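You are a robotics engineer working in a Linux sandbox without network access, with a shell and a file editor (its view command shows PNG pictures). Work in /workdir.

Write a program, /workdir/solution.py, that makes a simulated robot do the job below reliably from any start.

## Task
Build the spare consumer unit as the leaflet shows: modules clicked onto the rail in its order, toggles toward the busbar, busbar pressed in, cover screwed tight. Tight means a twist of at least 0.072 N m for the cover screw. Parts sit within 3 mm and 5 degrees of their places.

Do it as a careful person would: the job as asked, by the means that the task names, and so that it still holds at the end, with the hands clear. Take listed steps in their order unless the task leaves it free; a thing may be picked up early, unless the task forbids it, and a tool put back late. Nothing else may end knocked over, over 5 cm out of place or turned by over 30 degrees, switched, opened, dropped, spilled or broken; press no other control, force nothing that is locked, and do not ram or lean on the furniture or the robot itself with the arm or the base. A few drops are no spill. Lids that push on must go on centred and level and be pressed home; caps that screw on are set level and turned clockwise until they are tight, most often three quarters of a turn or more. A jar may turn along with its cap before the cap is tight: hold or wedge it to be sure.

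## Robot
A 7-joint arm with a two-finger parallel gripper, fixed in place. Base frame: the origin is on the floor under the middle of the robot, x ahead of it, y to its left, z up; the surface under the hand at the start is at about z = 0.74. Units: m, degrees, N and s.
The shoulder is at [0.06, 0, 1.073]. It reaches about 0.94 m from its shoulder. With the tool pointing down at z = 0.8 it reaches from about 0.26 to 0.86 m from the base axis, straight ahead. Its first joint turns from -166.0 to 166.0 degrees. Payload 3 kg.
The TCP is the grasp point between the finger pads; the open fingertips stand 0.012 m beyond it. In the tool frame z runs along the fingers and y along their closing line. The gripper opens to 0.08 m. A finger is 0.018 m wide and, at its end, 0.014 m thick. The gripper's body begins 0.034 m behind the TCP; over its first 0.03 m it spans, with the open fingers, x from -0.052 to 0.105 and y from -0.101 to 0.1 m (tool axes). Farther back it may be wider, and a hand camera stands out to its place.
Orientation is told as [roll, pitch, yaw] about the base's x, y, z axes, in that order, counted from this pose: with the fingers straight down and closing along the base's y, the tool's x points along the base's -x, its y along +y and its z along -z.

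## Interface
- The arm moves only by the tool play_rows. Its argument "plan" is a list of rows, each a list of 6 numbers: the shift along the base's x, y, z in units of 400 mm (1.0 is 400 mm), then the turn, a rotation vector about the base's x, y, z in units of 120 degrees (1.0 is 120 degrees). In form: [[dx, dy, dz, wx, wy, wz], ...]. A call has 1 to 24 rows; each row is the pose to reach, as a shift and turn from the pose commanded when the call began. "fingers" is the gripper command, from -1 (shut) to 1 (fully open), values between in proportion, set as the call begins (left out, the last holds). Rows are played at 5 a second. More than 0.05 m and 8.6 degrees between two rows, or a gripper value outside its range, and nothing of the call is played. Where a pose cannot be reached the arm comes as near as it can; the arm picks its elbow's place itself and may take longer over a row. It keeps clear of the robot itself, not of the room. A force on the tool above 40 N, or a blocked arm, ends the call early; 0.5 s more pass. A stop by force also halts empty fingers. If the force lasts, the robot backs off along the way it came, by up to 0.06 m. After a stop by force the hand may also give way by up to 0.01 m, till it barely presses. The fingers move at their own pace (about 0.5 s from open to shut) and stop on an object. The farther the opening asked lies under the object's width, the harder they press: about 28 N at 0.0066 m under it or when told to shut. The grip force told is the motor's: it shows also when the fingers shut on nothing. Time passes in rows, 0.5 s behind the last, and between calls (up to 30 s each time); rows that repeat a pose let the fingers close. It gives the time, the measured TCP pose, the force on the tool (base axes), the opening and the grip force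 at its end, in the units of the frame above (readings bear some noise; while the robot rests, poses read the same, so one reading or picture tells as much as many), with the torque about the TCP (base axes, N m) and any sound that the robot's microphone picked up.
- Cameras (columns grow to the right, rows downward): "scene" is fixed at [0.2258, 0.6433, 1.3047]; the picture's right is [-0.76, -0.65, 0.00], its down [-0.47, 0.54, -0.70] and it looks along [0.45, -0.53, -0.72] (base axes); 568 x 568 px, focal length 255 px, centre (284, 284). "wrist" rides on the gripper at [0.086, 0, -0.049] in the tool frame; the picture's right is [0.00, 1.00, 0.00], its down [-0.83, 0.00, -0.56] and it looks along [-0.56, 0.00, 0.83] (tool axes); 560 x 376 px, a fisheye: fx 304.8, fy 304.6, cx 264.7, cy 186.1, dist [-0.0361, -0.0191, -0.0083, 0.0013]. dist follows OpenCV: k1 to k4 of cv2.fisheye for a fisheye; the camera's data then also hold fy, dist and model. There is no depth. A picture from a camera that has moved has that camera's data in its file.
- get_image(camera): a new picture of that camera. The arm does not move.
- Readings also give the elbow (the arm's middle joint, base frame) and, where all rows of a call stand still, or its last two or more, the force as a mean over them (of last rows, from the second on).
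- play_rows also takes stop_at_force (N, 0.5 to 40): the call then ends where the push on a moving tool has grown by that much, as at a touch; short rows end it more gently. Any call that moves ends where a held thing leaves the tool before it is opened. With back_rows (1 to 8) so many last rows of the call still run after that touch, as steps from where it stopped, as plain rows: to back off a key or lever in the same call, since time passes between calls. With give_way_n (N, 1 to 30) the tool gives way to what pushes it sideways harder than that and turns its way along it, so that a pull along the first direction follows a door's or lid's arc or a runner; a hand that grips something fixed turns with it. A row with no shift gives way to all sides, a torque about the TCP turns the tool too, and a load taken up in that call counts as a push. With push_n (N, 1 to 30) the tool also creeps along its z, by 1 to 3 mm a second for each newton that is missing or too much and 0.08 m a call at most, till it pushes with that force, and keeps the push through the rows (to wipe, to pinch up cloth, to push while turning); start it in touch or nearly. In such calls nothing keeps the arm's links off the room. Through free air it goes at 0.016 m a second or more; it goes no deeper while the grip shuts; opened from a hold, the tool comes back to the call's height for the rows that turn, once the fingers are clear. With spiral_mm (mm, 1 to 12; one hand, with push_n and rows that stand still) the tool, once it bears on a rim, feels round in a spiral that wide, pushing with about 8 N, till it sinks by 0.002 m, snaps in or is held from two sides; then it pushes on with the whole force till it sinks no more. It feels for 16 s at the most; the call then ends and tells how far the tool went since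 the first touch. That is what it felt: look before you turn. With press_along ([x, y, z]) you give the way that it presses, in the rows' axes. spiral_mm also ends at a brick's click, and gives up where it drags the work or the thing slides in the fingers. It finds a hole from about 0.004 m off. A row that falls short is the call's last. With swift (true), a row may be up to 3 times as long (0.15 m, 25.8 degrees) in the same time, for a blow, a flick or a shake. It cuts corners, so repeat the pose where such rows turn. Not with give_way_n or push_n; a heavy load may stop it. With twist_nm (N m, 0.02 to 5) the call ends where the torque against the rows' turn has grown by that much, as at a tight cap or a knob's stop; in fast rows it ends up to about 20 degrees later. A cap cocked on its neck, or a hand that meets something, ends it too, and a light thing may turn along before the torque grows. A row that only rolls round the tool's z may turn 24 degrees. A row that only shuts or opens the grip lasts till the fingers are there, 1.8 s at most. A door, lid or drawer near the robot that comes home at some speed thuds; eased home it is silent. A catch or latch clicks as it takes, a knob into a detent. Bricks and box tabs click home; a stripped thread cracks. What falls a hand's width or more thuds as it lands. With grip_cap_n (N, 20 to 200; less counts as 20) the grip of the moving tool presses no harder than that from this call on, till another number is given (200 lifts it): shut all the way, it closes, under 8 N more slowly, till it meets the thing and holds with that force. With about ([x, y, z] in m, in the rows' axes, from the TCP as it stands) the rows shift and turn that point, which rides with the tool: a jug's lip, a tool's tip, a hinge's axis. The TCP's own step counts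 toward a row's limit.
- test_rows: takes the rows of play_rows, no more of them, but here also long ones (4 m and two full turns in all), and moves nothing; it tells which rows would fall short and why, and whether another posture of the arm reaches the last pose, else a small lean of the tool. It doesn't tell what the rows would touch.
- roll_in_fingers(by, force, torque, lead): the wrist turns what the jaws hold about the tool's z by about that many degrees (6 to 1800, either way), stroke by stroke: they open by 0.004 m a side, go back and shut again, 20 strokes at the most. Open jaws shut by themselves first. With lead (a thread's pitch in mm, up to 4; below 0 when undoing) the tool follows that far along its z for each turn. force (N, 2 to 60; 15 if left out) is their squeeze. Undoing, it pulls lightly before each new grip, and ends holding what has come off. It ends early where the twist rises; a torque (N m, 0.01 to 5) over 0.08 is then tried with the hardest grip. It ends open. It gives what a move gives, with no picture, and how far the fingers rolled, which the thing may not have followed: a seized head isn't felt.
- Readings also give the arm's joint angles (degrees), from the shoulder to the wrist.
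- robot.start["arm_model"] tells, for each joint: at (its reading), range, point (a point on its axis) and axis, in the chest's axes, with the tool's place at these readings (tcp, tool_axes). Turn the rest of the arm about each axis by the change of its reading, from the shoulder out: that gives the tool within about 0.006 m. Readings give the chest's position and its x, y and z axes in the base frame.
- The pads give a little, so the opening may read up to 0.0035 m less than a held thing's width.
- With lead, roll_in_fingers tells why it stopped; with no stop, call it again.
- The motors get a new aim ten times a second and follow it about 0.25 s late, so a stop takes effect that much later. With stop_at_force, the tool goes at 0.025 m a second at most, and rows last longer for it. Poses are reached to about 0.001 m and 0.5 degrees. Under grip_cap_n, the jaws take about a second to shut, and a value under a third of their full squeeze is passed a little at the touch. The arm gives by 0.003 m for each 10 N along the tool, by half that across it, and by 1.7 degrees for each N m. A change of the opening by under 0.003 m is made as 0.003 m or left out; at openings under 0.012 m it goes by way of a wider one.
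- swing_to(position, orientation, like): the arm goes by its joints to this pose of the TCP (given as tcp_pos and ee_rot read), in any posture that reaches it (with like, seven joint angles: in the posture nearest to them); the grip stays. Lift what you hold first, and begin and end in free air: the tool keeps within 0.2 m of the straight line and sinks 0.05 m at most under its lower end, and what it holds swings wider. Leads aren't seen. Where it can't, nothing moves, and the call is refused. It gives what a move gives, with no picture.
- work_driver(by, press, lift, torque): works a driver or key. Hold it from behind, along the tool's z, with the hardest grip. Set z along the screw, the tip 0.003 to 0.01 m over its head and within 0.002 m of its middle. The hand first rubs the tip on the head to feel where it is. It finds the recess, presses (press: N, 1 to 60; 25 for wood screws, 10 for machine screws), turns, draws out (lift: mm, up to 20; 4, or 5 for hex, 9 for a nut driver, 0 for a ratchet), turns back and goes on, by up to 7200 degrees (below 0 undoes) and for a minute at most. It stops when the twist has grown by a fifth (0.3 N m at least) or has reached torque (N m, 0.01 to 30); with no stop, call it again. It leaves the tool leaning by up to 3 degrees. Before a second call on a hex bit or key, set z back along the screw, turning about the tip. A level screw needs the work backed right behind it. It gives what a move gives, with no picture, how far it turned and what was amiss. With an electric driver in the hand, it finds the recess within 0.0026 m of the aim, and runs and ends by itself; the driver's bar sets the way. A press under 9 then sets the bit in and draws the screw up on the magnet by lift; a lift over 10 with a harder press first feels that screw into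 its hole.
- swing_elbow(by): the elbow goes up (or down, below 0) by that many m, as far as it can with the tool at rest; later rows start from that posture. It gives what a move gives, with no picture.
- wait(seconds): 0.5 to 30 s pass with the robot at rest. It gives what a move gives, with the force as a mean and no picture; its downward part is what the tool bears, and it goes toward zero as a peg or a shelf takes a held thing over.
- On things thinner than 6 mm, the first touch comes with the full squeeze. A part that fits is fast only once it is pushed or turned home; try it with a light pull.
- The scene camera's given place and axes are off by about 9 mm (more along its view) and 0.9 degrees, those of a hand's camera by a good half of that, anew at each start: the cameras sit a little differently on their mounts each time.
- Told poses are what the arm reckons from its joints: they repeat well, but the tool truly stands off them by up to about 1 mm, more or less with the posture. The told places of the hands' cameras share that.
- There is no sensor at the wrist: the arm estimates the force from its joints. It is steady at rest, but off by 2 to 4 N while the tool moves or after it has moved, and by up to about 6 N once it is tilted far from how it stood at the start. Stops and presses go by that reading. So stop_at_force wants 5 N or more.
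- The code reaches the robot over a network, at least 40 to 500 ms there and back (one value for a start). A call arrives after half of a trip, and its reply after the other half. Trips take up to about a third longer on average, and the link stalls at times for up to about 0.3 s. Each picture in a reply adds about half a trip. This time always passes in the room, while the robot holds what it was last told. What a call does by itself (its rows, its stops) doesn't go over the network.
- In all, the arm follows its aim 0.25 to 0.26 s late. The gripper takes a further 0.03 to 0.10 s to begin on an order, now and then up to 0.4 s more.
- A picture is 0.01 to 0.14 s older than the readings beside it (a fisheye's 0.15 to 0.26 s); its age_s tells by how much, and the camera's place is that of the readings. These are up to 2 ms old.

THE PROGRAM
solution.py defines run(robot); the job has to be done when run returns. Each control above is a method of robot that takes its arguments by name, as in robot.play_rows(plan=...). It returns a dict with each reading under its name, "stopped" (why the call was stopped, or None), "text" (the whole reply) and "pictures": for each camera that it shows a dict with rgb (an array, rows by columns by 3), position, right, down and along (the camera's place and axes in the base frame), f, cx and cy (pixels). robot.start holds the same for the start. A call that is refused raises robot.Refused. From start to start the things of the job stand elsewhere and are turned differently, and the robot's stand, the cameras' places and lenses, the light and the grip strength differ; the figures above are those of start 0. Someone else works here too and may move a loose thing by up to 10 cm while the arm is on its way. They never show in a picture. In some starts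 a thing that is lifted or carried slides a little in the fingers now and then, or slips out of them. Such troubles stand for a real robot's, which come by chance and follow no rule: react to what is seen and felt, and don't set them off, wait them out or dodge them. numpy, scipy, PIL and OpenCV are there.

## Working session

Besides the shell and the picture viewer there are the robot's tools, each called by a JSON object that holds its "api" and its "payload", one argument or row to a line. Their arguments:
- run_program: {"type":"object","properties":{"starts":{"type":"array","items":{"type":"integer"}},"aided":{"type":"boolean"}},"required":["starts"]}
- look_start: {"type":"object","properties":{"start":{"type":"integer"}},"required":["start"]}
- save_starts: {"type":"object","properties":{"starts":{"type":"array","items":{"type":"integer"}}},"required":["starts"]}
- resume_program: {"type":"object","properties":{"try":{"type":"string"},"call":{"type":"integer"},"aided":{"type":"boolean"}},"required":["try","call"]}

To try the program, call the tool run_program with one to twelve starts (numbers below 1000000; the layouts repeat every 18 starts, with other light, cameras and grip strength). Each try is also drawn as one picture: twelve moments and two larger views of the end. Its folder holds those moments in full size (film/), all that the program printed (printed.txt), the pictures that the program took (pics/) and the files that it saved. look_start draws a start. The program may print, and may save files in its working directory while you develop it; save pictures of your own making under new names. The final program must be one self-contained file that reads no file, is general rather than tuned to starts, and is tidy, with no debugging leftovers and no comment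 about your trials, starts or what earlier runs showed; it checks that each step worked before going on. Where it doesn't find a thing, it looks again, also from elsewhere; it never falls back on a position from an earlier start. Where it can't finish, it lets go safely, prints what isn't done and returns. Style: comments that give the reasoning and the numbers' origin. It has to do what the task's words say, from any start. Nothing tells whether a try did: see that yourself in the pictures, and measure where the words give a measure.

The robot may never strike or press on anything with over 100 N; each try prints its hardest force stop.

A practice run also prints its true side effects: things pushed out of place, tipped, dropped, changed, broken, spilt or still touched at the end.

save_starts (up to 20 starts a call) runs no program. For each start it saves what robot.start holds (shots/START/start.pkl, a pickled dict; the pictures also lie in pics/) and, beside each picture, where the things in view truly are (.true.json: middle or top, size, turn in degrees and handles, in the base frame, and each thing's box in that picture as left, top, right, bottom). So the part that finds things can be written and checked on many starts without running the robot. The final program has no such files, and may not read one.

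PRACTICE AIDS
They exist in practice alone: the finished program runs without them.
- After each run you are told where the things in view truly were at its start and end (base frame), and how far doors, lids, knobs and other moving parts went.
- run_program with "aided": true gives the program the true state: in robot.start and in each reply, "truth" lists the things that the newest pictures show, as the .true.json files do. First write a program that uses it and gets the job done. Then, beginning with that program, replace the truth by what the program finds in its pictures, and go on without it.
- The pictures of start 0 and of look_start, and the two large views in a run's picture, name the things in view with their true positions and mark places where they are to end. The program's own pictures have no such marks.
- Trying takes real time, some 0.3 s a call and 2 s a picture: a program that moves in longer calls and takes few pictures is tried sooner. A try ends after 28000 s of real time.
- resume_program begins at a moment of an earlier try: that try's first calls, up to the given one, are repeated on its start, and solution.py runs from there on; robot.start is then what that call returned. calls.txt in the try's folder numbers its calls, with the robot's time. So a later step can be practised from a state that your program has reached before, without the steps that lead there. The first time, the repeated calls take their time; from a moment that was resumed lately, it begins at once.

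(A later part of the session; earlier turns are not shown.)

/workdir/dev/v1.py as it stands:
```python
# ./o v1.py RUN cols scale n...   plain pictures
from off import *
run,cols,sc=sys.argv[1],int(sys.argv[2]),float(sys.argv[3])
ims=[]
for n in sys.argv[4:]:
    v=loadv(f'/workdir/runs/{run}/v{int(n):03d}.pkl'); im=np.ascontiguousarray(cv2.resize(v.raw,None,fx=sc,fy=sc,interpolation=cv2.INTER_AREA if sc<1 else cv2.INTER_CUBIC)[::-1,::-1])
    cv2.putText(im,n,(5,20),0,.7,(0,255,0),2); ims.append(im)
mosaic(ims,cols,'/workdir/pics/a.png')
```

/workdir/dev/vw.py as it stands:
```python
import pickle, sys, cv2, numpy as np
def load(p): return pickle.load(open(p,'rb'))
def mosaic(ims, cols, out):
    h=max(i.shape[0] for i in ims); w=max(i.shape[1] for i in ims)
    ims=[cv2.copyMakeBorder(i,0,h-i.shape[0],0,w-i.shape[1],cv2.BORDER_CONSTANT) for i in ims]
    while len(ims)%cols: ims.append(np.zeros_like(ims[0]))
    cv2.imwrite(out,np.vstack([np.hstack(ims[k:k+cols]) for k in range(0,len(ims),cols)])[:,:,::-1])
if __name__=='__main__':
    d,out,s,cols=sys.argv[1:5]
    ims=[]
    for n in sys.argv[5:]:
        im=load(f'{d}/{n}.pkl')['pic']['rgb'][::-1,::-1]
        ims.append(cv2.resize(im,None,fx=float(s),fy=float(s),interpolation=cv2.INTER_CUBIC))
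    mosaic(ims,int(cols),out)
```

```bash
cd /workdir; ls runs/033_start18 | grep -v pkl; ls runs/033_start18/film; ./lg 033_start18 0 2000 "sighting|  measure|find |  screw " | awk 'NR>20' | head -120
```

```text
calls.txt
film
film.png
log.txt
pics
printed.txt
solution.py
00_0s.png
01_27s.png
02_72s.png
03_120s.png
04_172s.png
05_215s.png
06_307s.png
07_382s.png
08_528s.png
09_652s.png
10_849s.png
11_904s.png
[274s v38]     posture [44.0, 21.0, -23.0, 135.0, -118.0, 4.0, -38.0]
[278s v39]   feel False (-104.4,-37.6,20.5) y-180 p30 F [ 0.  -0.5 -0.1]
[282s v39]   feel True (-104.3,-37.9,14.4) y-180 p30 F [ 0.5 -2.  -0.2]
[286s v39]   lowered (-104.5,-37.7,3.0) yaw171.7 (-104.2,-38.2,14.5) y-180 p30
[289s v39] take True w 0.0175
[302s v40] inspect 0.81 slid 1.4 [0. 0. 0.] [0. 0. 0.]
[309s v40]   feel True (-18.5,-298.9,4.2) up[-0.0, 0.99, 0.15] yaw-98.3 F [0.1 0.6 0.8]
[325s v43] move screw (-9.1,-299.4,3.7) yaw-98.4 (-22.1,-297.5,14.6) y172 p-0 -> (60.0,-320.0,3.7) yaw60.0 (71.4,-326.6,14.6) y-30 p0 w8 cost 6.4 
[338s v44]   feel False (-23.5,-298.4,14.8) y172 p0 F [-0.7  0.5  0.7]
[341s v44]   lowered (-9.9,-300.0,3.7) yaw-97.8 (-22.2,-297.8,15.2) y173 p-0
[344s v44] take True w 0.008
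[354s v45] inspect 0.81 slid 1.4 [0. 0. 0.] [0. 0. 0.]
[361s v45]   feel True (67.7,-324.9,5.0) yaw60.2 F [-0.8  0.6  1.3]
[375s v48] move screw (59.7,-317.7,3.7) yaw58.5 (68.6,-323.1,15.9) y-31 p50 -> (-0.4,113.0,76.0) yaw-45.0 (6.9,120.4,88.2) y-135 p-31 w8 cost 1.7 FINAL
[386s v49]   feel False (69.5,-322.8,20.8) y-32 p50 F [-0.9  2.2 -0.4]
[388s v49]   feel False (68.6,-323.8,14.0) y-32 p50 F [-1.1  2.4  4. ]
[392s v49]   lowered (60.2,-317.8,3.7) yaw58.2 (69.3,-323.2,16.1) y-32 p50
[395s v49] take True w 0.0076
[406s v50] inspect 0.81 slid 1.4 [-0.  0.  0.] [0. 0. 0.]
[406s v50]   align (-0.3,-0.3,0.0) yaw0.0
[412s v50]   feel True (7.5,113.0,90.0) yaw-44.8 F [-1.1  2.7  0.4]
[412s v50]     tip [  7.9 113.2  72. ] [-1.1  2.7  0.4] 0.0076
[414s v50]     tip [ -0.2 113.3  72. ] [0.5 1.  3.8] 0.0076
[416s v50]     tip [  0.  113.3  72. ] [0.2 1.  4. ] 0.0076
[419s v50]     tip [ -0.2 112.4  72. ] [0.4 0.9 5.3] 0.0076
[421s v50]     tip [  0.6 113.9  72.1] [0.7 0.8 4. ] 0.0076
[423s v50]     tip [ -1.2 111.8  71.9] [-1.1  0.7  3.8] 0.0076
[425s v50]     tip [ -0.5 113.4  71.8] [-0.7  1.8  4. ] 0.0076
[428s v50]     tip [  0.5 112.7  72.1] [-1.5  1.4  2.3] 0.0076
[430s v50]     tip [ -0.2 114.3  71.8] [-0.8 -0.1  2.6] 0.0076
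[432s v50]     tip [  1.  113.2  72. ] [-1.4  0.9  2.9] 0.0076
[434s v50]     tip [ -1.  113.3  72.1] [0.  1.  2.9] 0.0076
[436s v50]     tip [ -0.2 111.9  71.9] [-1.9  0.8  3.8] 0.0076
[439s v50]     tip [  1.6 114.1  72.1] [-0.6  0.6  2.1] 0.0076
[441s v50]     tip [ -1.8 111.2  70.6] [0.4 0.1 1.1] 0.0076
[445s v50]   feel True (-2.2,111.0,86.5) up[-0.01, 0.01, 1.0] yaw-44.8 F [0.7 1.9 0.2]
[445s v50]     tip [ -1.9 111.4  68.5] [0.7 1.9 0.2] 0.0076
[469s v50]   feel True (-0.8,112.9,93.5) y-90 p-0 F [-0.5  0.5  3.1]
[469s v50]   touch 0.7
[470s v50] DONE set_screw screw catches 0
[475s v50]     posture [52.0, -4.0, -62.0, 146.0, -5.0, 52.0, 3.0]
[477s v51]     ! out of reach, approached as far as the arm can: row 1 F [0.2 0.8 0. ] w 0.0 q [51.6, -3.7, -62.5, 146.1, -5.2, 51.8, 2.6]
[484s v53] move screw (-152.2,-325.2,3.7) yaw80.6 (-139.3,-327.4,14.6) y-9 p0 -> (-50.0,-370.0,3.7) yaw180.0 (-50.0,-356.9,14.6) y90 p-0 w8 cost 6.6 
[495s v54]   feel False (-139.4,-328.0,15.0) y-10 p0 F [ 0.9  0.8 -0.5]
[499s v54]   lowered (-151.9,-325.4,3.7) yaw80.2 (-139.4,-328.0,14.6) y-10 p0
[502s v54] take True w 0.008
[507s v55] inspect 0.81 slid 1.4 [0. 0. 0.] [0. 0. 0.]
[514s v55]   feel True (-51.0,-360.8,4.8) up[-0.0, 0.99, 0.15] yaw180.0 F [0.2 1.1 1. ]
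[525s v56]     ! out of reach, approached as far as the arm can: row 1 F [ 0.7  0.6 -0.7] w 0.0167 q [-3.9, 14.2, -10.0, 124.4, 2.2, 57.7, -3.1]
[532s v58] move screw (-50.5,-369.3,3.7) yaw-177.7 (-51.0,-358.9,15.9) y92 p50 -> (-0.2,-113.3,76.0) yaw-75.0 (9.8,-110.6,88.2) y-165 p-31 w8 cost 2.4 FINAL
[542s v59]   feel False (-51.7,-359.4,20.7) y93 p50 F [0.1 2.  1.6]
[544s v59]   feel False (-50.7,-358.7,13.7) y93 p50 F [0.  0.1 6. ]
[547s v59]   lowered (-51.1,-369.3,3.7) yaw-176.6 (-51.5,-358.6,15.9) y93 p50
[550s v59] take True w 0.0076
[556s v60] inspect 0.81 slid 1.4 [-0.  0.  0.] [0. 0. 0.]
[556s v60]   align (-1.6,0.5,0.0) yaw0.5
[562s v60]   feel True (7.5,-112.3,90.8) up[-0.0, 0.01, 1.0] yaw-74.6 F [1.  1.4 1.4]
[562s v60]     tip [   8.3 -112.8   72.8] [1.  1.4 1.4] 0.0076
[564s v60]     tip [  -0.4 -113.3   72.8] [0.  1.2 4.2] 0.0076
[567s v60]     tip [  -0.2 -113.2   72.8] [-0.8  0.2  3.2] 0.0076
[569s v60]     tip [  -1.  -112.9   73. ] [-1.6  1.   2.9] 0.0076
[571s v60]     tip [   1.1 -112.7   71. ] [ 0.7  1.2 -0.2] 0.0076
[575s v60]   feel True (0.4,-112.9,83.6) yaw-74.6 F [-0.8 -2.   3.7]
[575s v60]     tip [   1.1 -113.5   65.6] [-0.8 -2.   3.7] 0.0076
[592s v60]   feel True (-0.2,-112.5,92.9) y90 p-0 F [0.8 1.2 1.4]
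[592s v60]   touch 0.1
[593s v60] DONE set_screw screw catches 0
[598s v61] move screwdriver (-115.0,-291.8,13.2) up[-0.0, 1.0, 0.05] yaw179.5 (-114.3,-215.9,18.0) y89 p30 -> (-169.8,-69.7,61.8) up[-0.0, 0.84, 0.54] yaw180.0 (-169.8,-6
[609s v62]   feel False (-115.1,-217.5,17.5) y90 p30 F [2.5 0.1 0.1]
[612s v62]   lowered (-115.4,-293.4,13.2) up[0.0, 1.0, 0.05] yaw179.9 (-115.1,-217.6,18.1) y90 p30
[616s v62] take True w 0.0327
[621s v62]   feel False (-170.8,-155.3,5.4) up[0.0, 0.84, 0.55] yaw179.9 F [ 1.8 -0.6 -0.6]
[628s v62] DONE driver pivot 0.0315 (-170.0,-166.9,184.7) y90 p-0
[630s v62] DONE driver take 0.0315 (-169.9,-157.0,235.0) y90 p0
[642s v62]   feel True (-44.7,103.6,73.0) up[0.01, -0.01, 1.0] yaw36.0 F [-0.9  0.1  0.4]
[643s v63]   tip 0.31 [  0.6  -0.3 179.7]
[643s v63]   align (0.2,0.8,0.0) yaw-0.1
[648s v63]   feel False (0.7,114.1,74.6) up[0.01, 0.0, 1.0] yaw34.4 F [-0.1  0.8 -0.5]
[648s v63]   land False expected 5.7 is 2.6 []
[658s v63]   feel True (-41.4,106.6,72.2) up[0.01, 0.0, 1.0] yaw35.9 F [-0.3  0.4  1.2]
[660s v64]   tip 0.31 [  0.9  -0.3 179.9]
[660s v64]   align (0.2,1.0,0.0) yaw-0.1
[666s v64]   feel False (-0.0,114.3,75.3) up[0.01, -0.01, 1.0] yaw34.4 F [ 1.2 -0.1 -0.2]
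[666s v64]   land False expected 5.7 is 3.31 [0. 0.]
[669s v64]   feel False (-1.1,114.5,74.7) up[0.01, 0.0, 1.0] yaw33.9 F [-1.2  1.6 -1. ]
[669s v64]   land False expected 5.7 is 2.7 [-1.7  0. ]
[672s v64]   feel False (0.2,112.3,75.1) up[0.01, 0.0, 1.0] yaw33.9 F [ 0.  -0.7 -0.2]
[672s v64]   land False expected 5.7 is 3.1 [ 0.  -1.7]
[676s v64]   feel False (0.4,116.1,75.0) up[0.01, 0.0, 1.0] yaw34.4 F [1.1 0.9 1.5]
[676s v64]   land False expected 5.7 is 3.0 [0.  1.7]
[679s v64]   feel False (2.4,114.0,75.3) up[0.01, 0.0, 1.0] yaw33.9 F [0.4 0.5 1.4]
[679s v64]   land False expected 5.7 is 3.3 [1.7 0. ]
[683s v64]   feel False (-0.7,112.8,75.0) yaw33.9 F [-0.1  0.4  1.3]
[683s v64]   land False expected 5.7 is 3.0 [-1.7 -1.7]
[686s v64]   feel False (-1.1,115.5,75.1) yaw34.4 F [-0.7 -0.4 -1. ]
[686s v64]   land False expected 5.7 is 3.1 [-1.7  1.7]
[690s v64]   feel False (2.5,112.4,74.9) up[0.01, 0.0, 1.0] yaw33.9 F [ 0.5  0.4 -0.1]
[690s v64]   land False expected 5.7 is 2.91 [ 1.7 -1.7]
[693s v64]   feel False (2.3,116.1,75.5) yaw34.3 F [ 0.3  2.  -1.4]
[693s v64]   land False expected 5.7 is 3.5 [1.7 1.7]
[710s v64]   feel True (-114.6,-396.7,-0.8) up[0.51, 0.0, 0.86] yaw-90.0 F [ 1.   1.2 -0.7]
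[716s v64] DONE driver pivot 0.0315 (-115.8,-218.0,21.4) y90 p31
[720s v64]   feel True (-115.1,-396.6,-4.2) up[0.99, 0.0, 0.13] yaw-0.2 F [-1.4  0.7  1.1]
[723s v64] DONE driver put_back 0.0445 (-115.7,-218.7,68.2) y90 p30
[726s v64] freed
[731s v65] move screwdriver (-112.9,-297.1,13.2) up[-0.0, 1.0, 0.05] yaw179.0 (-111.6,-221.2,18.0) y89 p30 -> (-169.8,-69.7,61.8) up[-0.0, 0.84, 0.54] yaw180.0 (-169.8,-6
[742s v66]   feel False (-111.4,-221.2,18.0) y89 p30 F [ 0.   0.4 -0.1]
[746s v66]   lowered (-112.9,-296.8,13.2) up[0.0, 1.0, 0.05] yaw179.3 (-111.5,-221.1,18.0) y89 p30
[749s v66] take True w 0.0327
[755s v66]   feel False (-170.4,-155.4,6.3) up[0.0, 0.84, 0.54] yaw179.9 F [ 0.4  0.5 -0.7]
[761s v66] DONE driver pivot 0.0315 (-169.1,-168.0,184.5) y90 p-1
[763s v66] DONE driver take 0.0315 (-169.4,-158.7,234.1) y90 p0
[775s v66]   feel True (-42.7,105.9,71.5) up[0.01, -0.0, 1.0] yaw35.8 F [-0.6  0.1  0. ]
[777s v67]   tip 0.34 [  1.2  -0.3 178. ]
[777s v67]   align (0.3,1.1,0.0) yaw-0.1
[782s v67]   feel False (0.2,114.1,74.5) up[0.01, -0.0, 1.0] yaw34.3 F [ 0.5  0.2 -1.3]
[782s v67]   land False expected 5.7 is 2.52 []
[792s v67]   feel True (-41.9,106.2,72.1) yaw35.9 F [-0.2 -0.7  0.6]
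[793s v68]   tip 0.33 [  0.9  -0.3 178.1]
[793s v68]   align (0.2,0.9,0.0) yaw-0.1
```

```bash
cd /workdir; sed -n 95,305p src/a_geom.py
```

```text
    """A positive pitch lifts the camera's side of the hand; the closing line stays level."""
    return pose(at) @ turn(Z, yaw) @ turn(Y, pitch) @ FINGERS_DOWN


def tool_yaw(m):
    return bearing(m[:3, 1]) - 90


def unrolled(m):
    """The pose of a thing that is round about its z, rolled so that its x is level."""
    return pose(m[:3, 3]) @ turn(Z, bearing(m[:3, 2]) + 90) @ turn(X, np.degrees(np.arccos(m[2, 2])))


# ---------------------------------------------------------------------------- shapes

class Shape:
    """A solid of boxes (x0, x1, y0, y1, z0, z1, paint) and of cylinders along z
    (x, y, radius, z0, z1, paint), with drilled holes (x, y, radius, z). All in mm.
    It can rest on level ground when turned about its x by any of the angles in rests."""

    def __init__(self, boxes=(), cylinders=(), holes=(), step=2.5, rests=(0,)):
        self.rests = [turn(X, angle) for angle in rests]
        self.boxes = np.sort(np.array([b[:6] for b in boxes], float).reshape(-1, 3, 2), 2) * MM
        self.cylinders = np.array([c[:5] for c in cylinders], float).reshape(-1, 5) * MM
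        self.holes = np.array(holes, float).reshape(-1, 4) * MM
        self.paints = np.array([part[-1] for part in (*boxes, *cylinders)] + ["air"])
        self.step, self.round = step * MM, not boxes
        round_hulls = [[[x - r, x + r], [y - r, y + r], [z0, z1]]
                       for x, y, r, z0, z1 in self.cylinders]
        self.hulls = np.concatenate([self.boxes, np.reshape(round_hulls, (-1, 3, 2))])
        self.low, self.high = self.hulls[:, :, 0].min(0), self.hulls[:, :, 1].max(0)
        self.middle = (self.low + self.high) / 2
        self.radius = np.linalg.norm(self.high - self.middle)
        self.edges, self.tangents = self._edges()
        self.skin, self.normals, self.skin_paints = self._skin()

    def _spread(self, low, high, step=None):
        count = max(1, int((high - low) / (step or self.step)))
        return low + (np.arange(count) + 0.5) / count * (high - low)

    def _ring(self, radius):
        angles = self._spread(0, 2 * np.pi, min(0.5, self.step / radius))
        return np.stack([np.cos(angles), np.sin(angles), 0 * angles], 1)

    def _distances(self, points):
        """Signed distance of each point to each part."""
        p = points[:, None]
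        over = np.maximum(self.boxes[:, :, 0] - p, p - self.boxes[:, :, 1])
        x, y, radius, z0, z1 = self.cylinders.T
        round_over = np.stack([np.hypot(p[..., 0] - x, p[..., 1] - y) - radius,
                               np.maximum(z0 - p[..., 2], p[..., 2] - z1)], 2)
        return np.hstack([np.linalg.norm(np.maximum(o, 0), axis=2) + np.minimum(o.max(2), 0)
                          for o in (over, round_over)])

    def distance(self, points):
        return self._distances(points).min(1)

    def paint_at(self, points):
        inside = self._distances(points) <= 0
        return self.paints[np.c_[inside, np.ones(len(points), bool)].argmax(1)]

    def _edges(self):
        """Points on the creases and paint borders, with the direction of each."""
        rows = []  # point, and the two directions across its edge
        for box, k in itertools.product(self.boxes, range(3)):
            i, j = (k + 1) % 3, (k + 2) % 3
            for a, b, c in itertools.product(box[i], box[j], self._spread(*box[k])):
                rows.append((np.roll([c, a, b], k), np.eye(3)[i], np.eye(3)[j]))
        for x, y, radius, z0, z1 in self.cylinders:
            rows += [(e * radius + (x, y, z), e, Z) for z in (z0, z1) for e in self._ring(radius)]
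        p, a, b = np.array(rows).transpose(1, 0, 2)
        around = np.stack([self.paint_at(p + 0.1 * MM * (s * a + t * b))
                           for s in (1, -1) for t in (1, -1)], 1)
        air = (around == "air").sum(1)
        kinds = np.array([len(set(row)) for row in around])
        real = (air % 2 == 1) | ((air == 2) & (kinds == 3))
        points, tangents = [p[real]], [np.cross(a, b)[real]]
        for x, y, radius, z in self.holes:
            points.append(self._ring(radius) * radius + (x, y, z))
            tangents.append(np.cross(Z, self._ring(radius)))
        return np.vstack(points), np.vstack(tangents)

    def _skin(self):
        """Points on the faces, with their normals and paints."""
        rows = []
        for box, k, side in itertools.product(self.boxes, range(3), (0, 1)):
            across = [self._spread(*box[(k + n) % 3], 2 * self.step) for n in (1, 2)]
            rows += [(np.roll([box[k, side], a, b], k), np.eye(3)[k] * (2 * side - 1))
                     for a, b in itertools.product(*across)]
        for x, y, radius, z0, z1 in self.cylinders:
            rows += [(e * radius + (x, y, z), e) for e in self._ring(radius)[::2]
                     for z in self._spread(z0, z1, 2 * self.step)]
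            rows += [((x, y, z0), -Z), ((x, y, z1), Z)]
        p, n = np.array(rows).transpose(1, 0, 2)
        bare = self.distance(p + 0.1 * MM * n) > 0
        return p[bare], n[bare], self.paint_at(p[bare] - 0.1 * MM * n[bare])

    def outline(self, eye):
        """The edges, and the contours that the cylinders show to an eye at this place."""
        points, tangents = [self.edges], [self.tangents]
        for x, y, radius, z0, z1 in self.cylinders:
            toward = eye[:2] - (x, y)
            half = np.arccos(min(1.0, radius / np.linalg.norm(toward)))
            z = self._spread(z0, z1)
            for angle in np.arctan2(toward[1], toward[0]) + np.array([half, -half]):
                side = np.array([np.cos(angle), np.sin(angle), 0]) * radius * 1.005 + (x, y, 0)
                points.append(side + z[:, None] * Z)
                tangents.append(np.tile(Z, (len(z), 1)))
        return np.vstack(points), np.vstack(tangents)

    def depth(self, eye, rays):
        """How far each ray from the eye runs before it meets the solid."""
        if len(rays) > 4000:  # in parts, to spare memory
            return np.concatenate([self.depth(eye, part) for part in np.array_split(rays, len(rays) // 2000)])
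        rays = np.where(np.abs(rays) < 1e-9, 1e-9, rays)
        a, b = ((self.hulls[:, :, side] - eye) / rays[:, None] for side in (0, 1))
        near, far = np.minimum(a, b).max(2), np.maximum(a, b).min(2)
        if len(self.cylinders):
            off = eye[:2] - self.cylinders[:, :2]
            qa, qb = (rays[:, :2] ** 2).sum(1)[:, None], rays[:, :2] @ off.T
            root = np.sqrt(np.maximum(qb ** 2 - qa * ((off ** 2).sum(1) - self.cylinders[:, 2] ** 2), 0))
            first = len(self.boxes)
            near[:, first:] = np.maximum(near[:, first:], (-qb - root) / qa)
            far[:, first:] = np.minimum(far[:, first:], (-qb + root) / qa)
        return np.where((near < far) & (near > 0), near, np.inf).min(1)


# The parts' sizes in mm, as measured on the parts themselves.
BOTH = (1, -1)
PITCH = 18 * MM          # of the modules on the rail; a module is 0.5 mm narrower
SEAT = 6.5 * MM          # a clicked module's foot over the board: rail 11.5 less notch 5
POST_Y = 113 * MM        # the threaded posts, and the cover's holes
POST_TOP = 69 * MM
COVER_TOP = 36.7 * MM    # over the cover's skirt; the plate is 3 mm thick
PLATE = 72 * MM          # the cover's top face once it rests on the posts
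CORNER = np.array([-169.8, -167.7, 6]) * MM  # between the board and the end of the screws' block
BENCH = -12 * MM         # the board's thickness

BASE = Shape(
    boxes=[(-75, 75, -128, 128, 0, 3.9, "white")]
    + [(72 * s, 75 * s, -128, 128, 3.9, 41.8, "white") for s in BOTH]
    + [(-72, 72, 125 * s, 128 * s, 3.9, 41.8, "white") for s in BOTH]
    + [(-17, 17, -103, 103, 3.9, 11.3, "steel")]
    + [(-13.8, 13.8, 99.6 * s, 103 * s, 11.3, 21.3, "grey") for s in BOTH]
    + [(54.3, 66.2, 12.2 * s, 95.7 * s, 3.9, 24.6, "green" if s > 0 else "blue") for s in BOTH]
    + [(56, 64, 14 * s, 93.8 * s, 24.6, 32.2, "brass") for s in BOTH],
    cylinders=[(0, 113 * s, 5.95, 3.9, 68.9, "steel") for s in BOTH]
    + [(64 * s, 117 * t, 3.9, 3.9, 68, "steel") for s in BOTH for t in BOTH],
    holes=[(0, 113 * s, 2.6, 68.9) for s in BOTH], step=3.5)

# The board, with its two yellow rims, the busbar's slotted rest and the screws' block.
BOARD = Shape(
    boxes=[(-197.8, 97.8, -430, 430, -12, 0, "board")]
    + [(-197.8, 97.8, 422.8 * s, 430 * s, 0, 7, "yellow") for s in BOTH]
    + [(-150 + 1.6 * s, -150 + 11.9 * s, -49.8, 49.8, 0, 11.8, "wood") for s in BOTH]
    + [(-181.8, -157.8, -250.1, -170.2, 0, 15.7, "wood")],
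    holes=[(-169.8, y, 2.75, 15.7) for y in (-233, -187.2)], step=5)

BENCH_TOP = (-0.248, 0.37, -0.6, 0.6)  # x and y, in the board frame

# An A3 sheet on its lower edge, in strips so that its slope shows in a map of heights.
LEAFLET = Shape([(0, 3, -210, 210, z, z + 11, "white") for z in range(0, 297, 11)], step=6)
LEAFLET.rests = [shift(z=5 * MM) @ turn(Y, 30)]

COVER = Shape(
    boxes=[(23 * s, 78.3 * s, -131.4, 131.4, 33.7, 36.7, "white") for s in BOTH]
    + [(-23, 23, 99.5 * s, 131.4 * s, 33.7, 36.7, "white") for s in BOTH]
    + [(75.5 * s, 78.3 * s, -131.4, 131.4, 0, 33.7, "white") for s in BOTH]
    + [(-75.5, 75.5, 128.5 * s, 131.4 * s, 0, 33.7, "white") for s in BOTH]
    + [(40.3 * s, 51.7 * s, -44.5, 44.5, 36.7, 51.4, "grey") for s in BOTH],
    holes=[(0, 113 * s, 2.85, 36.7) for s in BOTH], step=3.5)

BUSBAR = Shape(
    boxes=[(-4.2, 4.2, -69.8, 69.8, 8.8, 16.8, "orange"), (-4.2, 4.2, -13.9, 13.9, 16.8, 25.8, "orange")]
    + [(-0.8, 0.8, y - 3, y + 3, 0, 8.8, "copper") for y in range(-63, 64, 18)], step=1.5)
BUSBAR.rests = [turn(Y, 90)]

# The screw's origin is the top of its head, the driver's is its tip; z runs to head and butt.
SCREW = Shape(cylinders=[(0, 0, 4.3, -4, 0, "steel"), (0, 0, 2.35, -18, -4, "steel")], step=1, rests=(81,))
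SCREW_RINGS = np.array([(r * np.cos(a), r * np.sin(a), z) for r, z in ((4, 0), (4.4, -4.2), (2.5, -4), (2.3, -18.2))
                        for a in np.radians(range(0, 360, 24))]) * MM
DRIVER = Shape(cylinders=[(0, 0, 2.7, 1, 104, "steel"), (0, 0, 12.7, 104, 128, "orange"),
                          (0, 0, 13.8, 128, 141, "black"), (0, 0, 15.2, 141, 160, "black"), (0, 0, 16, 160, 191, "black"),
                          (0, 0, 15.7, 191, 198, "orange"), (0, 0, 11, 198, 204, "orange")], step=2, rests=(87,))


def module_shape(units, nose, toggle):
    """A module on its foot, x along its length; slot and toggle are at the end toward -x."""
    half = 9 * units - 0.27
    boxes = [(18 * s, 42 * s, -half, half, 0, 5.2, "white") for s in BOTH]
    boxes += [(-42, 42, -half, half, 5.2, 33, "white"), (-42, -37, -half, half, 33, 44.1, "white"),
              (-34, 42, -half, half, 33, 44.1, "white"), (-22.4, 22.4, -half, half, 44.1, 68, nose)]
    if toggle:
        boxes.append((-15.3, -9.5, 2.7 - half, half - 2.7, 68, 75.3, toggle))
    return Shape(boxes, step=2, rests=(0, 90, -90))


class Thing:
    """A shape and where it is; the pose is None until it has been found."""

    def __init__(self, name, shape, where=None):
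        self.name, self.shape, self.pose = name, shape, where

    def placed(self, where):
        return Thing(self.name, self.shape, where)

    @property
    def middle(self):
        return carry(self.pose, self.shape.middle)
```

```bash
cd /workdir; cat v1.py; cat dev/off.py | head -50; ./o v1.py 033_start18 2 1.5 50 51 63 64
```

```text
"""offline access to the library and to saved views"""
import glob, pickle, sys, time
exec(''.join(open(f).read() for f in sorted(glob.glob('/workdir/src/[a-z]_*.py'))))
from vw import mosaic
def loadv(path, mount=None):
    d = pickle.load(open(path, 'rb')); p = dict(d['pic']); p['rgb'] = cv2.imdecode(p['jpg'], 1)
    if mount is None: mount = Mount(); mount.error = d['mount']
    v = View(p, d['tool'], d['opening'], mount); v.d = d; v.raw = p['rgb']; return v
def draw(v, things, sc=1.5, others=(), crop=None, color=(255,0,255)):
    im = cv2.resize(v.raw, None, fx=sc, fy=sc, interpolation=cv2.INTER_CUBIC); U=[]
    for t in things:
        if t.pose is None: continue
        uv = v.outline(t, [o for o in (*others,*things) if o is not t and o.pose is not None])[1]; U.append(uv)
        for u in (uv+.5)*sc-.5: cv2.circle(im,(int(u[0]*16),int(u[1]*16)),9,color,-1,cv2.LINE_AA,4)
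    if crop and U and len(U:=np.vstack(U)):
        a=np.maximum(U.min(0)-crop,0)*sc; b=(U.max(0)+crop)*sc; im=im[int(a[1]):int(b[1]),int(a[0]):int(b[0])]
    return np.ascontiguousarray(im[::-1, ::-1])

def loadrun(k, first=-17, last=None):
    fs = sorted(glob.glob(f'/workdir/data/{k}/v*.pkl'))
    d = pickle.load(open(fs[-1], 'rb')); m = Mount(); m.error = d['mount']
    return [loadv(f, m) for f in fs[first:last]], d['base']

def setwhite(views, B):
    base = Thing('base', BASE, B); w = []
    for v in views:
        px, pa = v.faces(base, ()); w.append(v.sample(v.rgb, v.project(px[pa == 'white'])))
    w = np.vstack(w); w = w[w.max(1) < 248]
    views[0].mount.white = np.median(w / w[:, 1:2], 0) * np.percentile(w[:, 1], 80)
def tell(t, B):
    if t.pose is None: return 'none'
    l = inverse(B) @ t.pose; m = carry(l, t.shape.middle) * 1000
    return f"({m[0]:.1f},{m[1]:.1f},{m[2]:.1f}) up{np.round(l[2,:3],2).tolist()} yaw{bearing(l[:3,0] if abs(l[2,0])<.7 else l[:3,1]):.0f}"

S={n:module_shape(*a) for n,a in dict(red=(1,'red','black'),green=(1,'green','black'),blue=(1,'blue','black'),yellow=(1,'yellow','black'),main=(2,'white','red'),safety=(2,'grey','black'),blank=(1,'black',None)).items()}
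S.update(cover=COVER,driver=DRIVER,busbar=BUSBAR,base=BASE,board=BOARD,leaflet=LEAFLET,screw=SCREW)
def loadworld(k):
    views,B=loadrun(k,-17,None); th,e,w=pickle.load(open(f'/workdir/data/things{k}.pkl','rb'))
    views[0].mount.error=e; views[0].mount.white=w
    return views,[Thing(n,S[n],p) for n,p in th],th[0][1]
def joints(k): return Joints(pickle.load(open(f'/workdir/shots/{k}/start.pkl','rb')))
def tellmove(m,B,shape):
    if m is None: return None
    def one(p):
        t=inverse(B)@p@m.grip.tool
        return f"{tell(Thing('',shape,p),B)} tool yaw {wrap(tool_yaw(t)):.0f} pitch {np.degrees(np.arcsin(t[2,0])):.0f}"
    return f"{one(m.start)} -> {one(m.goal)} w{m.grip.width*1000:.0f} {'FINAL' if m.final else ''}"

class FakeArm:
    def __init__(s,k=0):cat: v1.py: No such file or directory
```

View /workdir/pics/a.png

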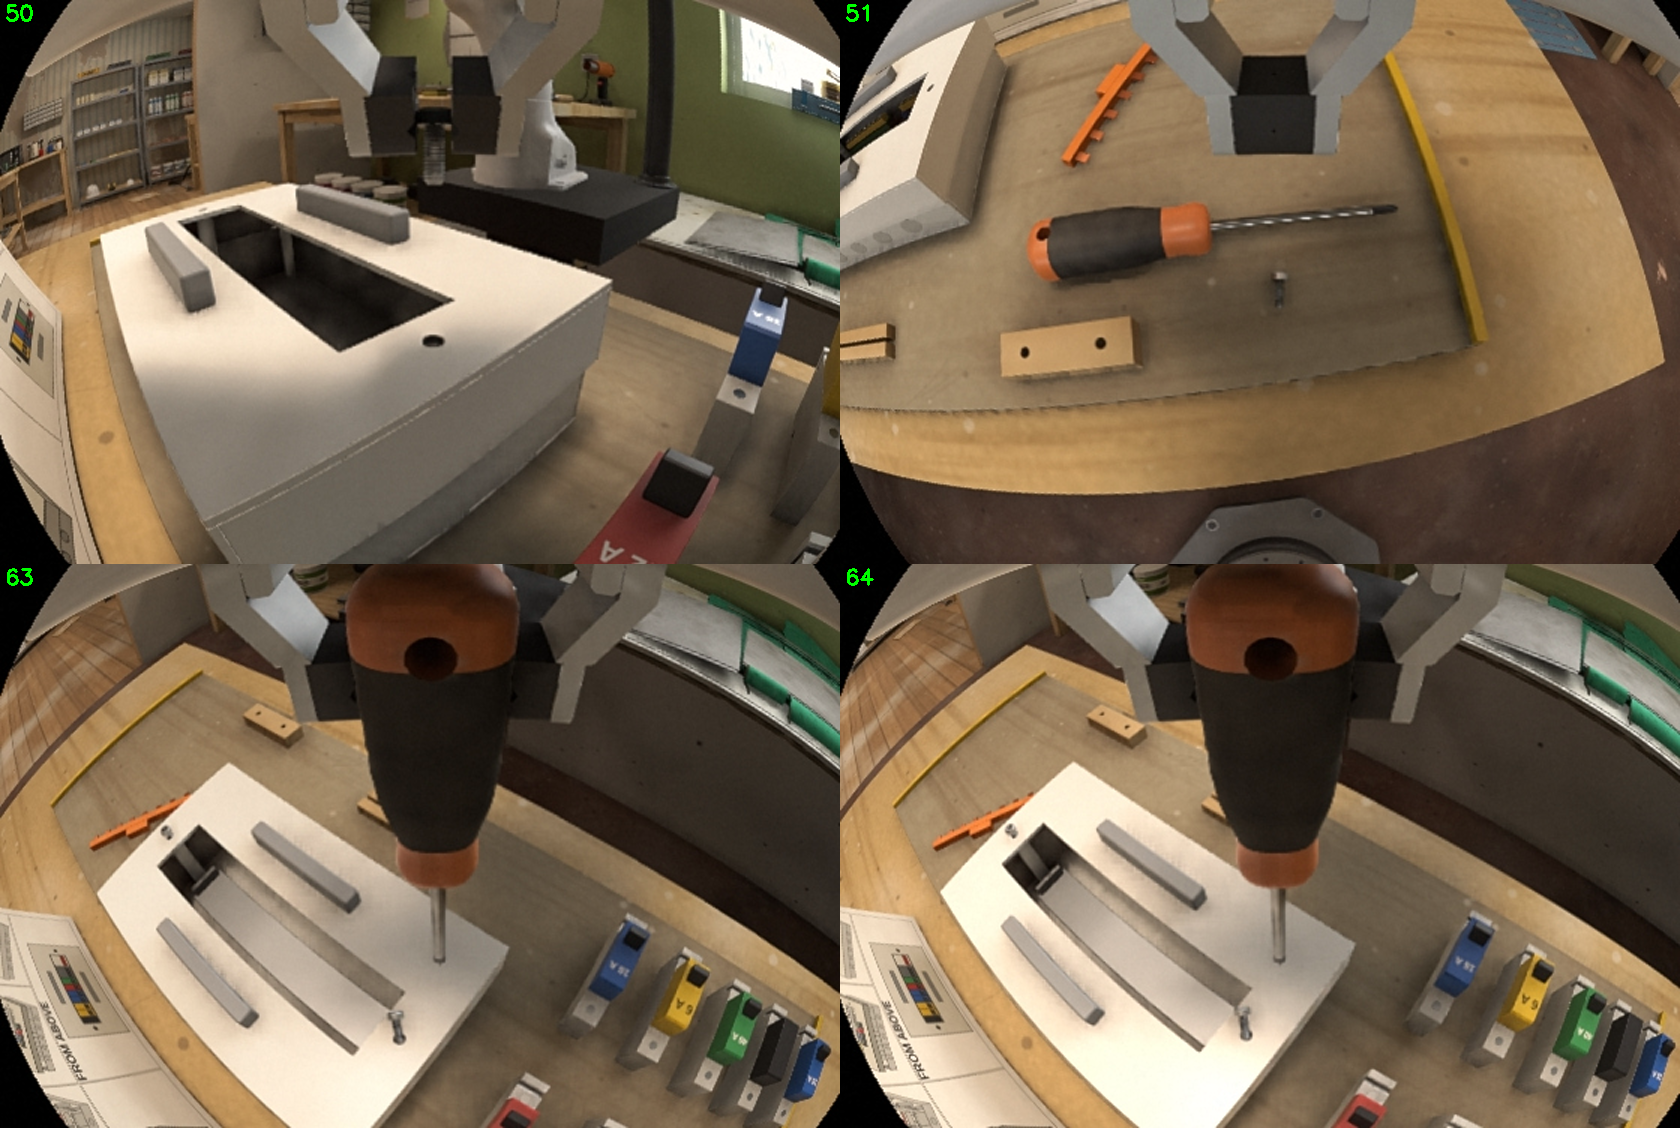

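```bash
cd /workdir; for r in runs/03[0-3]_*; do awk -v r=$r '/  feel .*\(/{f=$0} /tip \[/{ gsub(/[\[\]]/," "); n=split($0,a," "); z=a[6]; if(first==""){first=z}; last=z; k++ } /touch/{print r, "level",first,"last",last,"pecks",k-2,$NF; first="";k=0}' $r/log.txt; done
```

```text
runs/032_start18 level 72.3 last 65.8 pecks 1 0.3
runs/032_start18 level 73.3 last 65.6 pecks 1 0.4
runs/032_start21 level 72.1 last 66.6 pecks 1 0.8
runs/032_start21 level 72.1 last 6.850e+01 pecks 1 0.9
runs/032_start23 level 73.7 last 66. pecks 1 0.7
runs/032_start23 level 73. last 63.9 pecks 3 0.7
runs/032_start27 level 72.2 last 65.8 pecks 9 0.1
runs/032_start27 level 66.2 last 61.7 pecks 2 0.2
runs/033_start18 level 72. last 68.5 pecks 13 0.7
runs/033_start18 level 72.8 last 65.6 pecks 4 0.1
runs/033_start22 level 73.2 last 65.7 pecks 1 -0.0
runs/033_start22 level 73. last 66.5 pecks 4 0.2
runs/033_start24 level 72.4 last 6.530e+01 pecks 1 0.1
runs/033_start24 level 73.5 last 66.4 pecks 1 0.5
runs/033_start29 level 72.4 last 69.2 pecks 4 4.7
```

```bash
cd /workdir; ./lg 033_start18 790 2000 "sighting|  measure|  screw |feel False|land False" | head -40;  ./lg 033_start35 230 2000 "sighting|  measure|  screw " | head -40; tail -12 runs/033_start35/printed.txt
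```

```text
[792s v67]   feel True (-41.9,106.2,72.1) yaw35.9 F [-0.2 -0.7  0.6]
[793s v68]   tip 0.33 [  0.9  -0.3 178.1]
[793s v68]   align (0.2,0.9,0.0) yaw-0.1
[799s v68]   land True expected 5.7 is 4.1 [0. 0.]
[800s v68] play TROUBLE row 1 steps farther than a row can; nothing moved
[800s v68] roll TROUBLE row 1 steps farther than a row can; nothing moved
[800s v68] tighten TROUBLE row 1 steps farther than a row can; nothing moved
[817s v68]   feel True (-115.5,-395.9,-0.5) up[0.51, 0.0, 0.86] yaw-90.0 F [-0.7  1.4  1. ]
[822s v68] DONE driver pivot 0.0315 (-116.5,-218.5,21.8) y90 p31
[826s v68]   feel True (-116.0,-396.1,-4.2) up[0.99, -0.0, 0.13] yaw-0.1 F [0.8 1.  1.7]
[830s v68] DONE driver put_back 0.0384 (-115.5,-219.0,67.9) y90 p30
[832s v68] freed
[837s v69] move screwdriver (-113.2,-294.8,13.2) up[-0.0, 1.0, 0.05] yaw179.9 (-113.0,-218.9,18.0) y90 p30 -> (-169.8,-69.7,61.8) up[-0.0, 0.84, 0.54] yaw180.0 (-169.8,-6
[852s v70]   lowered (-113.1,-294.5,13.2) up[0.0, 1.0, 0.05] yaw-179.7 (-113.2,-218.9,18.1) y91 p30
[856s v70] take True w 0.0327
[858s v70]     ! stopped in row 6: the held thing left the tool; the commanded pose is now the measured one F [1.  0.8 1. ] w 0.0 q [-14.2, 8.0, 36.8, 145.3, -28.9, 37.0,
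[858s v70] move TROUBLE stopped in row 6: the held thing left the tool; the commanded pose is now the measured one
[858s v70] travel TROUBLE stopped in row 6: the held thing left the tool; the commanded pose is now the measured one
[858s v70] take TROUBLE stopped in row 6: the held thing left the tool; the commanded pose is now the measured one
[878s v74] find screwdriver 0.32 (-125.5,-210.7,13.2) up[0.0, 1.0, 0.05] yaw-177.6
[878s v74] freed
[888s v75] next_move TROUBLE there is no way to take the screwdriver
[888s v75] take TROUBLE there is no way to take the screwdriver
[894s v75] freed
[896s v76] next_move TROUBLE there is no way to take the screwdriver
[896s v76] take TROUBLE there is no way to take the screwdriver
[902s v76] freed
[904s v77] next_move TROUBLE there is no way to take the screwdriver
[904s v77] take TROUBLE there is no way to take the screwdriver
[235s v36] take TROUBLE the screw has moved
[235s v36] set_screw TROUBLE the screw has moved
[238s v36] freed
[254s v39] move screw (-95.9,-66.3,3.7) yaw-6.3 (-95.9,-66.3,15.7) y180 p30 -> (-10.0,-240.0,5.7) yaw83.7 (-10.0,-240.0,17.7) y-90 p30 w19 cost 2.1 
[262s v40] take TROUBLE the screw has moved
[262s v40] set_screw TROUBLE the screw has moved
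[266s v40] freed
[282s v43] move screw (-95.5,-66.4,3.7) yaw-2.4 (-98.9,-66.4,15.7) y180 p30 -> (-10.0,-240.0,5.7) yaw27.6 (-13.0,-241.7,17.7) y-150 p30 w19 cost 2.4 
[290s v44] take False w 0.0246
[290s v44] move screw (-99.6,-67.0,3.7) yaw-5.9 (-99.6,-67.0,15.7) y180 p30 -> (-10.0,-240.0,5.7) yaw84.1 (-10.0,-240.0,17.7) y-90 p30 w19 cost 2.1 
[299s v45]   feel False (-99.6,-66.3,21.2) y-180 p30 F [-2.5  2.1 -0.9]
[304s v45]   feel True (-99.2,-66.6,14.7) y-180 p30 F [-2.6 -0.8 -1.3]
[307s v45]   lowered (-99.6,-67.0,3.3) yaw-5.9 (-99.9,-66.6,15.2) y-180 p30
[310s v45] take True w 0.0169
[310s v45]     test (-10.0,-240.3,47.7) y-90 p30 would fall short: row 11, 12, 13, 14 (row 11: the arm is stretched; short by 0.005 m and 6.0 degrees; another posture of 
[310s v45]     test (-10.0,-240.3,47.7) y-90 p30 would fall short: row 11, 12, 13, 14, 15 (row 11: the arm is stretched; short by 0.007 m and 7.0 degrees; another posture
[310s v45]     test (-10.0,-240.3,47.7) y-90 p30 would fall short: row 11, 12, 13, 14, 15 (row 11: the arm is stretched; short by 0.01 m and 12.0 degrees; another posture
[310s v45]     test (-10.0,-240.3,47.7) y-90 p30 would fall short: row 11, 12, 13, 14, 15, 16 (row 11: the arm is stretched; short by 0.015 m and 19.0 degrees; another po
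[310s v45]     test (-10.0,-240.3,47.7) y-90 p30 would fall short: row 10, 11, 12, 13, 14, 15, 16 (row 10: the arm is stretched; short by 0.01 m and 12.0 degrees; another
[310s v45] travel TROUBLE the arm has no clear way there
[310s v45] set_screw TROUBLE the arm has no clear way there
    try: r = f(*a, **k)
             ~^^^^^^^^^
  File "solution.py", line 2199, in recover
    hand.free()
    ~~~~~~~~~^^
  File "solution.py", line 2425, in g
    try: r = f(*a, **k)
             ~^^^^^^^^^
  File "solution.py", line 1948, in free
    self.put(places[costs.argmin()], inspect=False)
                    ~~~~~~~~~~~~^^
ValueError: attempt to get argmin of an empty sequence
```

```bash
cd /workdir; W=200 ./lg 033_start26 0 2000 "sighting|  measure|  screw |find |tip|feel|lowered|inspect" | cut -c1-190 | head -70; grep -n "force" runs/033_start26/log.txt | grep -v "asked" | head -5 | cut -c1-260
```

```text
[111s v23] mount [-1.3 -4.7 -1.8 -2.  -0.1  3. ] base [0.3511 0.5644 0.753 ] 44.97 screws ['(-136.3,-124.4,3.7) yaw159.6', '(106.2,-289.1,-8.3) yaw138.2']
[118s v24]   align (1.0,0.3,-0.0) yaw0.0
[121s v25] move cover (10.2,-287.9,25.7) yaw0.1 (56.2,-287.8,52.5) y90 p0 -> (1.0,0.3,61.0) yaw0.0 (47.0,0.3,87.8) y90 p0 w11 cost 0.0 FINAL
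[137s v27] take True w 0.0116
[157s v28]   press False (1.3,0.2,36.0) yaw0.0 F [1.1 0.3 0.9]
[160s v28] DONE mount_cover catches 0
[170s v31] move screw (-136.4,-124.4,3.7) yaw160.0 (-138.0,-124.1,14.1) y-10 p-9 -> (-150.0,-120.0,5.7) yaw160.0 (-151.6,-119.7,16.1) y-10 p-9 w19 cost 1.0 
[190s v32] take True w 0.0174
[209s v36] move screw (-149.4,-119.1,3.7) yaw161.2 (-152.7,-117.9,13.3) y-20 p-3 -> (-150.0,-120.0,5.7) yaw161.2 (-153.3,-118.8,15.3) y-20 p-3 w19 cost 0.6 
[226s v37] take True w 0.0174
[246s v41] move screw (-150.1,-119.5,3.7) yaw160.1 (-152.9,-118.5,12.8) y-20 p-0 -> (-150.0,-120.0,5.7) yaw-169.9 (-153.0,-120.5,14.8) y10 p-0 w19 cost 0.5 
[257s v42]     ! stopped in row 7: the force on the tool passed its limit at 40 N F [-0.2  1.3  0.8] w 0.0255 q [68.6, 24.8, -10.7, 142.4, 18.9, 14.0, 15.7]
[265s v42] take True w 0.0174
[284s v46] move screw (-149.9,-119.1,3.7) yaw-171.7 (-152.8,-119.6,12.8) y10 p0 -> (-150.0,-120.0,5.7) yaw-171.7 (-153.0,-120.5,14.8) y10 p0 w19 cost 0.5 
[303s v47] take True w 0.0174
[322s v51] move screw (-150.0,-118.3,3.7) yaw-171.7 (-150.0,-118.3,12.8) y10 p0 -> (-150.0,-120.0,5.7) yaw-171.7 (-150.0,-120.0,14.8) y10 p0 w19 cost 0.5 
[341s v52] take True w 0.0174
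[359s v56] move screw (-150.2,-119.4,3.7) yaw-172.5 (-150.2,-119.4,12.8) y10 p-0 -> (-150.0,-120.0,5.7) yaw-172.5 (-150.0,-120.0,14.8) y10 p-0 w19 cost 0.5 
[378s v57] take True w 0.0174
[397s v61] move screw (-150.5,-118.8,3.7) yaw-172.6 (-153.5,-119.3,12.8) y10 p0 -> (-150.0,-120.0,5.7) yaw-172.6 (-153.0,-120.5,14.8) y10 p0 w19 cost 0.5 
[416s v62] take True w 0.0174
[435s v66] move screw (-150.2,-118.8,3.7) yaw-172.4 (-150.2,-118.8,12.8) y10 p0 -> (-150.0,-120.0,5.7) yaw-172.4 (-150.0,-120.0,14.8) y10 p0 w19 cost 0.5 
[454s v67] take True w 0.0171
[473s v71] move screw (-149.7,-119.1,3.7) yaw-171.3 (-149.7,-119.1,12.8) y10 p0 -> (-150.0,-120.0,5.7) yaw-171.3 (-150.0,-120.0,14.8) y10 p0 w19 cost 0.5 
[490s v72] take True w 0.0174
[509s v76] move screw (-151.3,-119.1,3.7) yaw-170.7 (-154.3,-119.7,12.8) y10 p0 -> (-150.0,-120.0,5.7) yaw-170.7 (-153.0,-120.5,14.8) y10 p0 w19 cost 0.5 
[528s v77] take True w 0.0174
[547s v81] move screw (-149.4,-118.7,3.7) yaw-170.4 (-149.4,-118.7,12.8) y10 p0 -> (-150.0,-120.0,5.7) yaw-170.4 (-150.0,-120.0,14.8) y10 p0 w19 cost 0.5 
[565s v82] take True w 0.0174
[584s v86] move screw (-150.7,-118.4,3.7) yaw-170.7 (-153.6,-119.0,12.8) y10 p0 -> (-150.0,-120.0,5.7) yaw-170.7 (-153.0,-120.5,14.8) y10 p0 w19 cost 0.5 
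[604s v87] take True w 0.0174
[622s v91] move screw (-150.0,-119.2,3.7) yaw-170.5 (-147.0,-118.7,12.8) y10 p-0 -> (10.0,-240.0,5.7) yaw-110.5 (11.0,-237.2,14.8) y70 p-0 w19 cost 0.5 
[633s v92]     ! stopped in row 6: the force on the tool passed its limit at 40 N F [ 0.  -0.5  1.5] w 0.0255 q [53.5, 24.6, 0.6, 142.0, -0.7, 13.5, -0.1]
[641s v92] take True w 0.0174
[662s v96] move screw (10.8,-237.4,3.7) yaw-110.4 (3.0,-234.5,16.3) y-20 p25 -> (70.0,-390.0,3.7) yaw-0.0 (70.0,-398.4,16.3) y90 p25 w8 cost 7.3 
[680s v97] take True w 0.0078
[704s v101] move screw (69.7,-388.2,3.7) yaw-0.4 (69.6,-398.6,15.9) y-90 p50 -> (0.9,113.3,76.0) yaw-180.0 (0.9,102.9,88.2) y90 p-31 w8 cost 1.4 FINAL
[706s v101]     test (69.6,-398.6,65.9) y-90 p50 would fall short: row 5, 6, 7, 8, 9, 10 (row 5: the arm is stretched; short by 0.001 m and 6.0 degrees; another posture of the arm reaches th
[706s v101]     test (69.6,-398.6,65.9) y-90 p50 would fall short: row 5, 6, 7, 8, 9, 10 (row 5: the arm is stretched; short by 0.001 m and 5.0 degrees; another posture of the arm reaches th
[706s v101]     test (69.6,-398.6,65.9) y-90 p50 would fall short: row 5, 6, 7, 8, 9, 10 (row 5: the arm is stretched; short by 0.001 m and 6.0 degrees; another posture of the arm reaches th
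[706s v101]     test (69.6,-398.6,65.9) y-90 p50 would fall short: row 5, 6, 7, 8, 9, 10 (row 5: the arm is stretched; short by 0.002 m and 6.0 degrees; another posture of the arm reaches th
[706s v101]     test (69.6,-398.6,65.9) y-90 p50 would fall short: row 5, 6, 7, 8, 9, 10 (row 5: the arm is stretched; short by 0.002 m and 10.0 degrees; another posture of the arm reaches t
[706s v101]     test (69.6,-398.6,65.9) y-90 p50 would fall short: row 5, 6, 7, 8, 9, 10 (row 5: the arm is stretched; short by 0.002 m and 16.0 degrees; another posture of the arm reaches t
[706s v101]     test (69.6,-398.6,65.9) y-90 p50 would fall short: row 4, 5, 6, 7, 8, 9, 10 (row 4: the arm is stretched; short by 0.002 m and 8.0 degrees; another posture of the arm reaches
[706s v101] travel TROUBLE the arm has no clear way there
[706s v101] take False w 0.0168
[706s v101] move screw (69.7,-388.2,3.7) yaw-0.4 (69.6,-398.6,15.9) y-90 p50 -> (0.9,113.3,76.0) yaw-180.0 (0.9,102.9,88.2) y90 p-31 w8 cost 13.4 FINAL
[709s v101]     test (69.6,-398.6,65.9) y-90 p50 would fall short: row 5, 6, 7, 8, 9, 10 (row 5: the arm is stretched; short by 0.001 m and 6.0 degrees; another posture of the arm reaches th
[709s v101]     test (69.6,-398.6,65.9) y-90 p50 would fall short: row 5, 6, 7, 8, 9, 10 (row 5: the arm is stretched; short by 0.001 m and 5.0 degrees; another posture of the arm reaches th
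[709s v101]     test (69.6,-398.6,65.9) y-90 p50 would fall short: row 5, 6, 7, 8, 9, 10 (row 5: the arm is stretched; short by 0.001 m and 6.0 degrees; another posture of the arm reaches th
[709s v101]     test (69.6,-398.6,65.9) y-90 p50 would fall short: row 5, 6, 7, 8, 9, 10 (row 5: the arm is stretched; short by 0.002 m and 6.0 degrees; another posture of the arm reaches th
[709s v101]     test (69.6,-398.6,65.9) y-90 p50 would fall short: row 5, 6, 7, 8, 9, 10 (row 5: the arm is stretched; short by 0.002 m and 10.0 degrees; another posture of the arm reaches t
[709s v101]     test (69.6,-398.6,65.9) y-90 p50 would fall short: row 5, 6, 7, 8, 9, 10 (row 5: the arm is stretched; short by 0.002 m and 16.0 degrees; another posture of the arm reaches t
[709s v101]     test (69.6,-398.6,65.9) y-90 p50 would fall short: row 4, 5, 6, 7, 8, 9, 10 (row 4: the arm is stretched; short by 0.002 m and 8.0 degrees; another posture of the arm reaches
[709s v101] travel TROUBLE the arm has no clear way there
[709s v101] take False w 0.0168
[709s v101] move screw (69.7,-388.2,3.7) yaw-0.4 (69.6,-398.6,15.9) y-90 p50 -> (0.9,113.3,76.0) yaw-180.0 (0.9,102.9,88.2) y90 p-31 w8 cost 25.4 FINAL
[712s v101]     test (69.6,-398.6,65.9) y-90 p50 would fall short: row 5, 6, 7, 8, 9, 10 (row 5: the arm is stretched; short by 0.001 m and 6.0 degrees; another posture of the arm reaches th
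[712s v101]     test (69.6,-398.6,65.9) y-90 p50 would fall short: row 5, 6, 7, 8, 9, 10 (row 5: the arm is stretched; short by 0.001 m and 5.0 degrees; another posture of the arm reaches th
[712s v101]     test (69.6,-398.6,65.9) y-90 p50 would fall short: row 5, 6, 7, 8, 9, 10 (row 5: the arm is stretched; short by 0.001 m and 6.0 degrees; another posture of the arm reaches th
[712s v101]     test (69.6,-398.6,65.9) y-90 p50 would fall short: row 5, 6, 7, 8, 9, 10 (row 5: the arm is stretched; short by 0.002 m and 6.0 degrees; another posture of the arm reaches th
[712s v101]     test (69.6,-398.6,65.9) y-90 p50 would fall short: row 5, 6, 7, 8, 9, 10 (row 5: the arm is stretched; short by 0.002 m and 10.0 degrees; another posture of the arm reaches t
[712s v101]     test (69.6,-398.6,65.9) y-90 p50 would fall short: row 5, 6, 7, 8, 9, 10 (row 5: the arm is stretched; short by 0.002 m and 16.0 degrees; another posture of the arm reaches t
[712s v101]     test (69.6,-398.6,65.9) y-90 p50 would fall short: row 4, 5, 6, 7, 8, 9, 10 (row 4: the arm is stretched; short by 0.002 m and 8.0 degrees; another posture of the arm reaches
[712s v101] travel TROUBLE the arm has no clear way there
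[712s v101] take False w 0.0168
[712s v101] move screw (69.7,-388.2,3.7) yaw-0.4 (69.6,-398.6,15.9) y-90 p50 -> (0.9,113.3,76.0) yaw-180.0 (0.9,102.9,88.2) y90 p-31 w8 cost 37.4 FINAL
[715s v101]     test (69.6,-398.6,65.9) y-90 p50 would fall short: row 5, 6, 7, 8, 9, 10 (row 5: the arm is stretched; short by 0.001 m and 6.0 degrees; another posture of the arm reaches th
[715s v101]     test (69.6,-398.6,65.9) y-90 p50 would fall short: row 5, 6, 7, 8, 9, 10 (row 5: the arm is stretched; short by 0.001 m and 5.0 degrees; another posture of the arm reaches th
[715s v101]     test (69.6,-398.6,65.9) y-90 p50 would fall short: row 5, 6, 7, 8, 9, 10 (row 5: the arm is stretched; short by 0.001 m and 6.0 degrees; another posture of the arm reaches th
59:[257s v42]     ! stopped in row 7: the force on the tool passed its limit at 40 N (the readings are from after the stop); the commanded pose is now the measured one F [-0.2  1.3  0.8] w 0.0255 q [68.6, 24.8, -10.7, 142.4, 18.9, 14.0, 15.7]
170:[633s v92]     ! stopped in row 6: the force on the tool passed its limit at 40 N (the readings are from after the stop); the commanded pose is now the measured one F [ 0.  -0.5  1.5] w 0.0255 q [53.5, 24.6, 0.6, 142.0, -0.7, 13.5, -0.1]
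```

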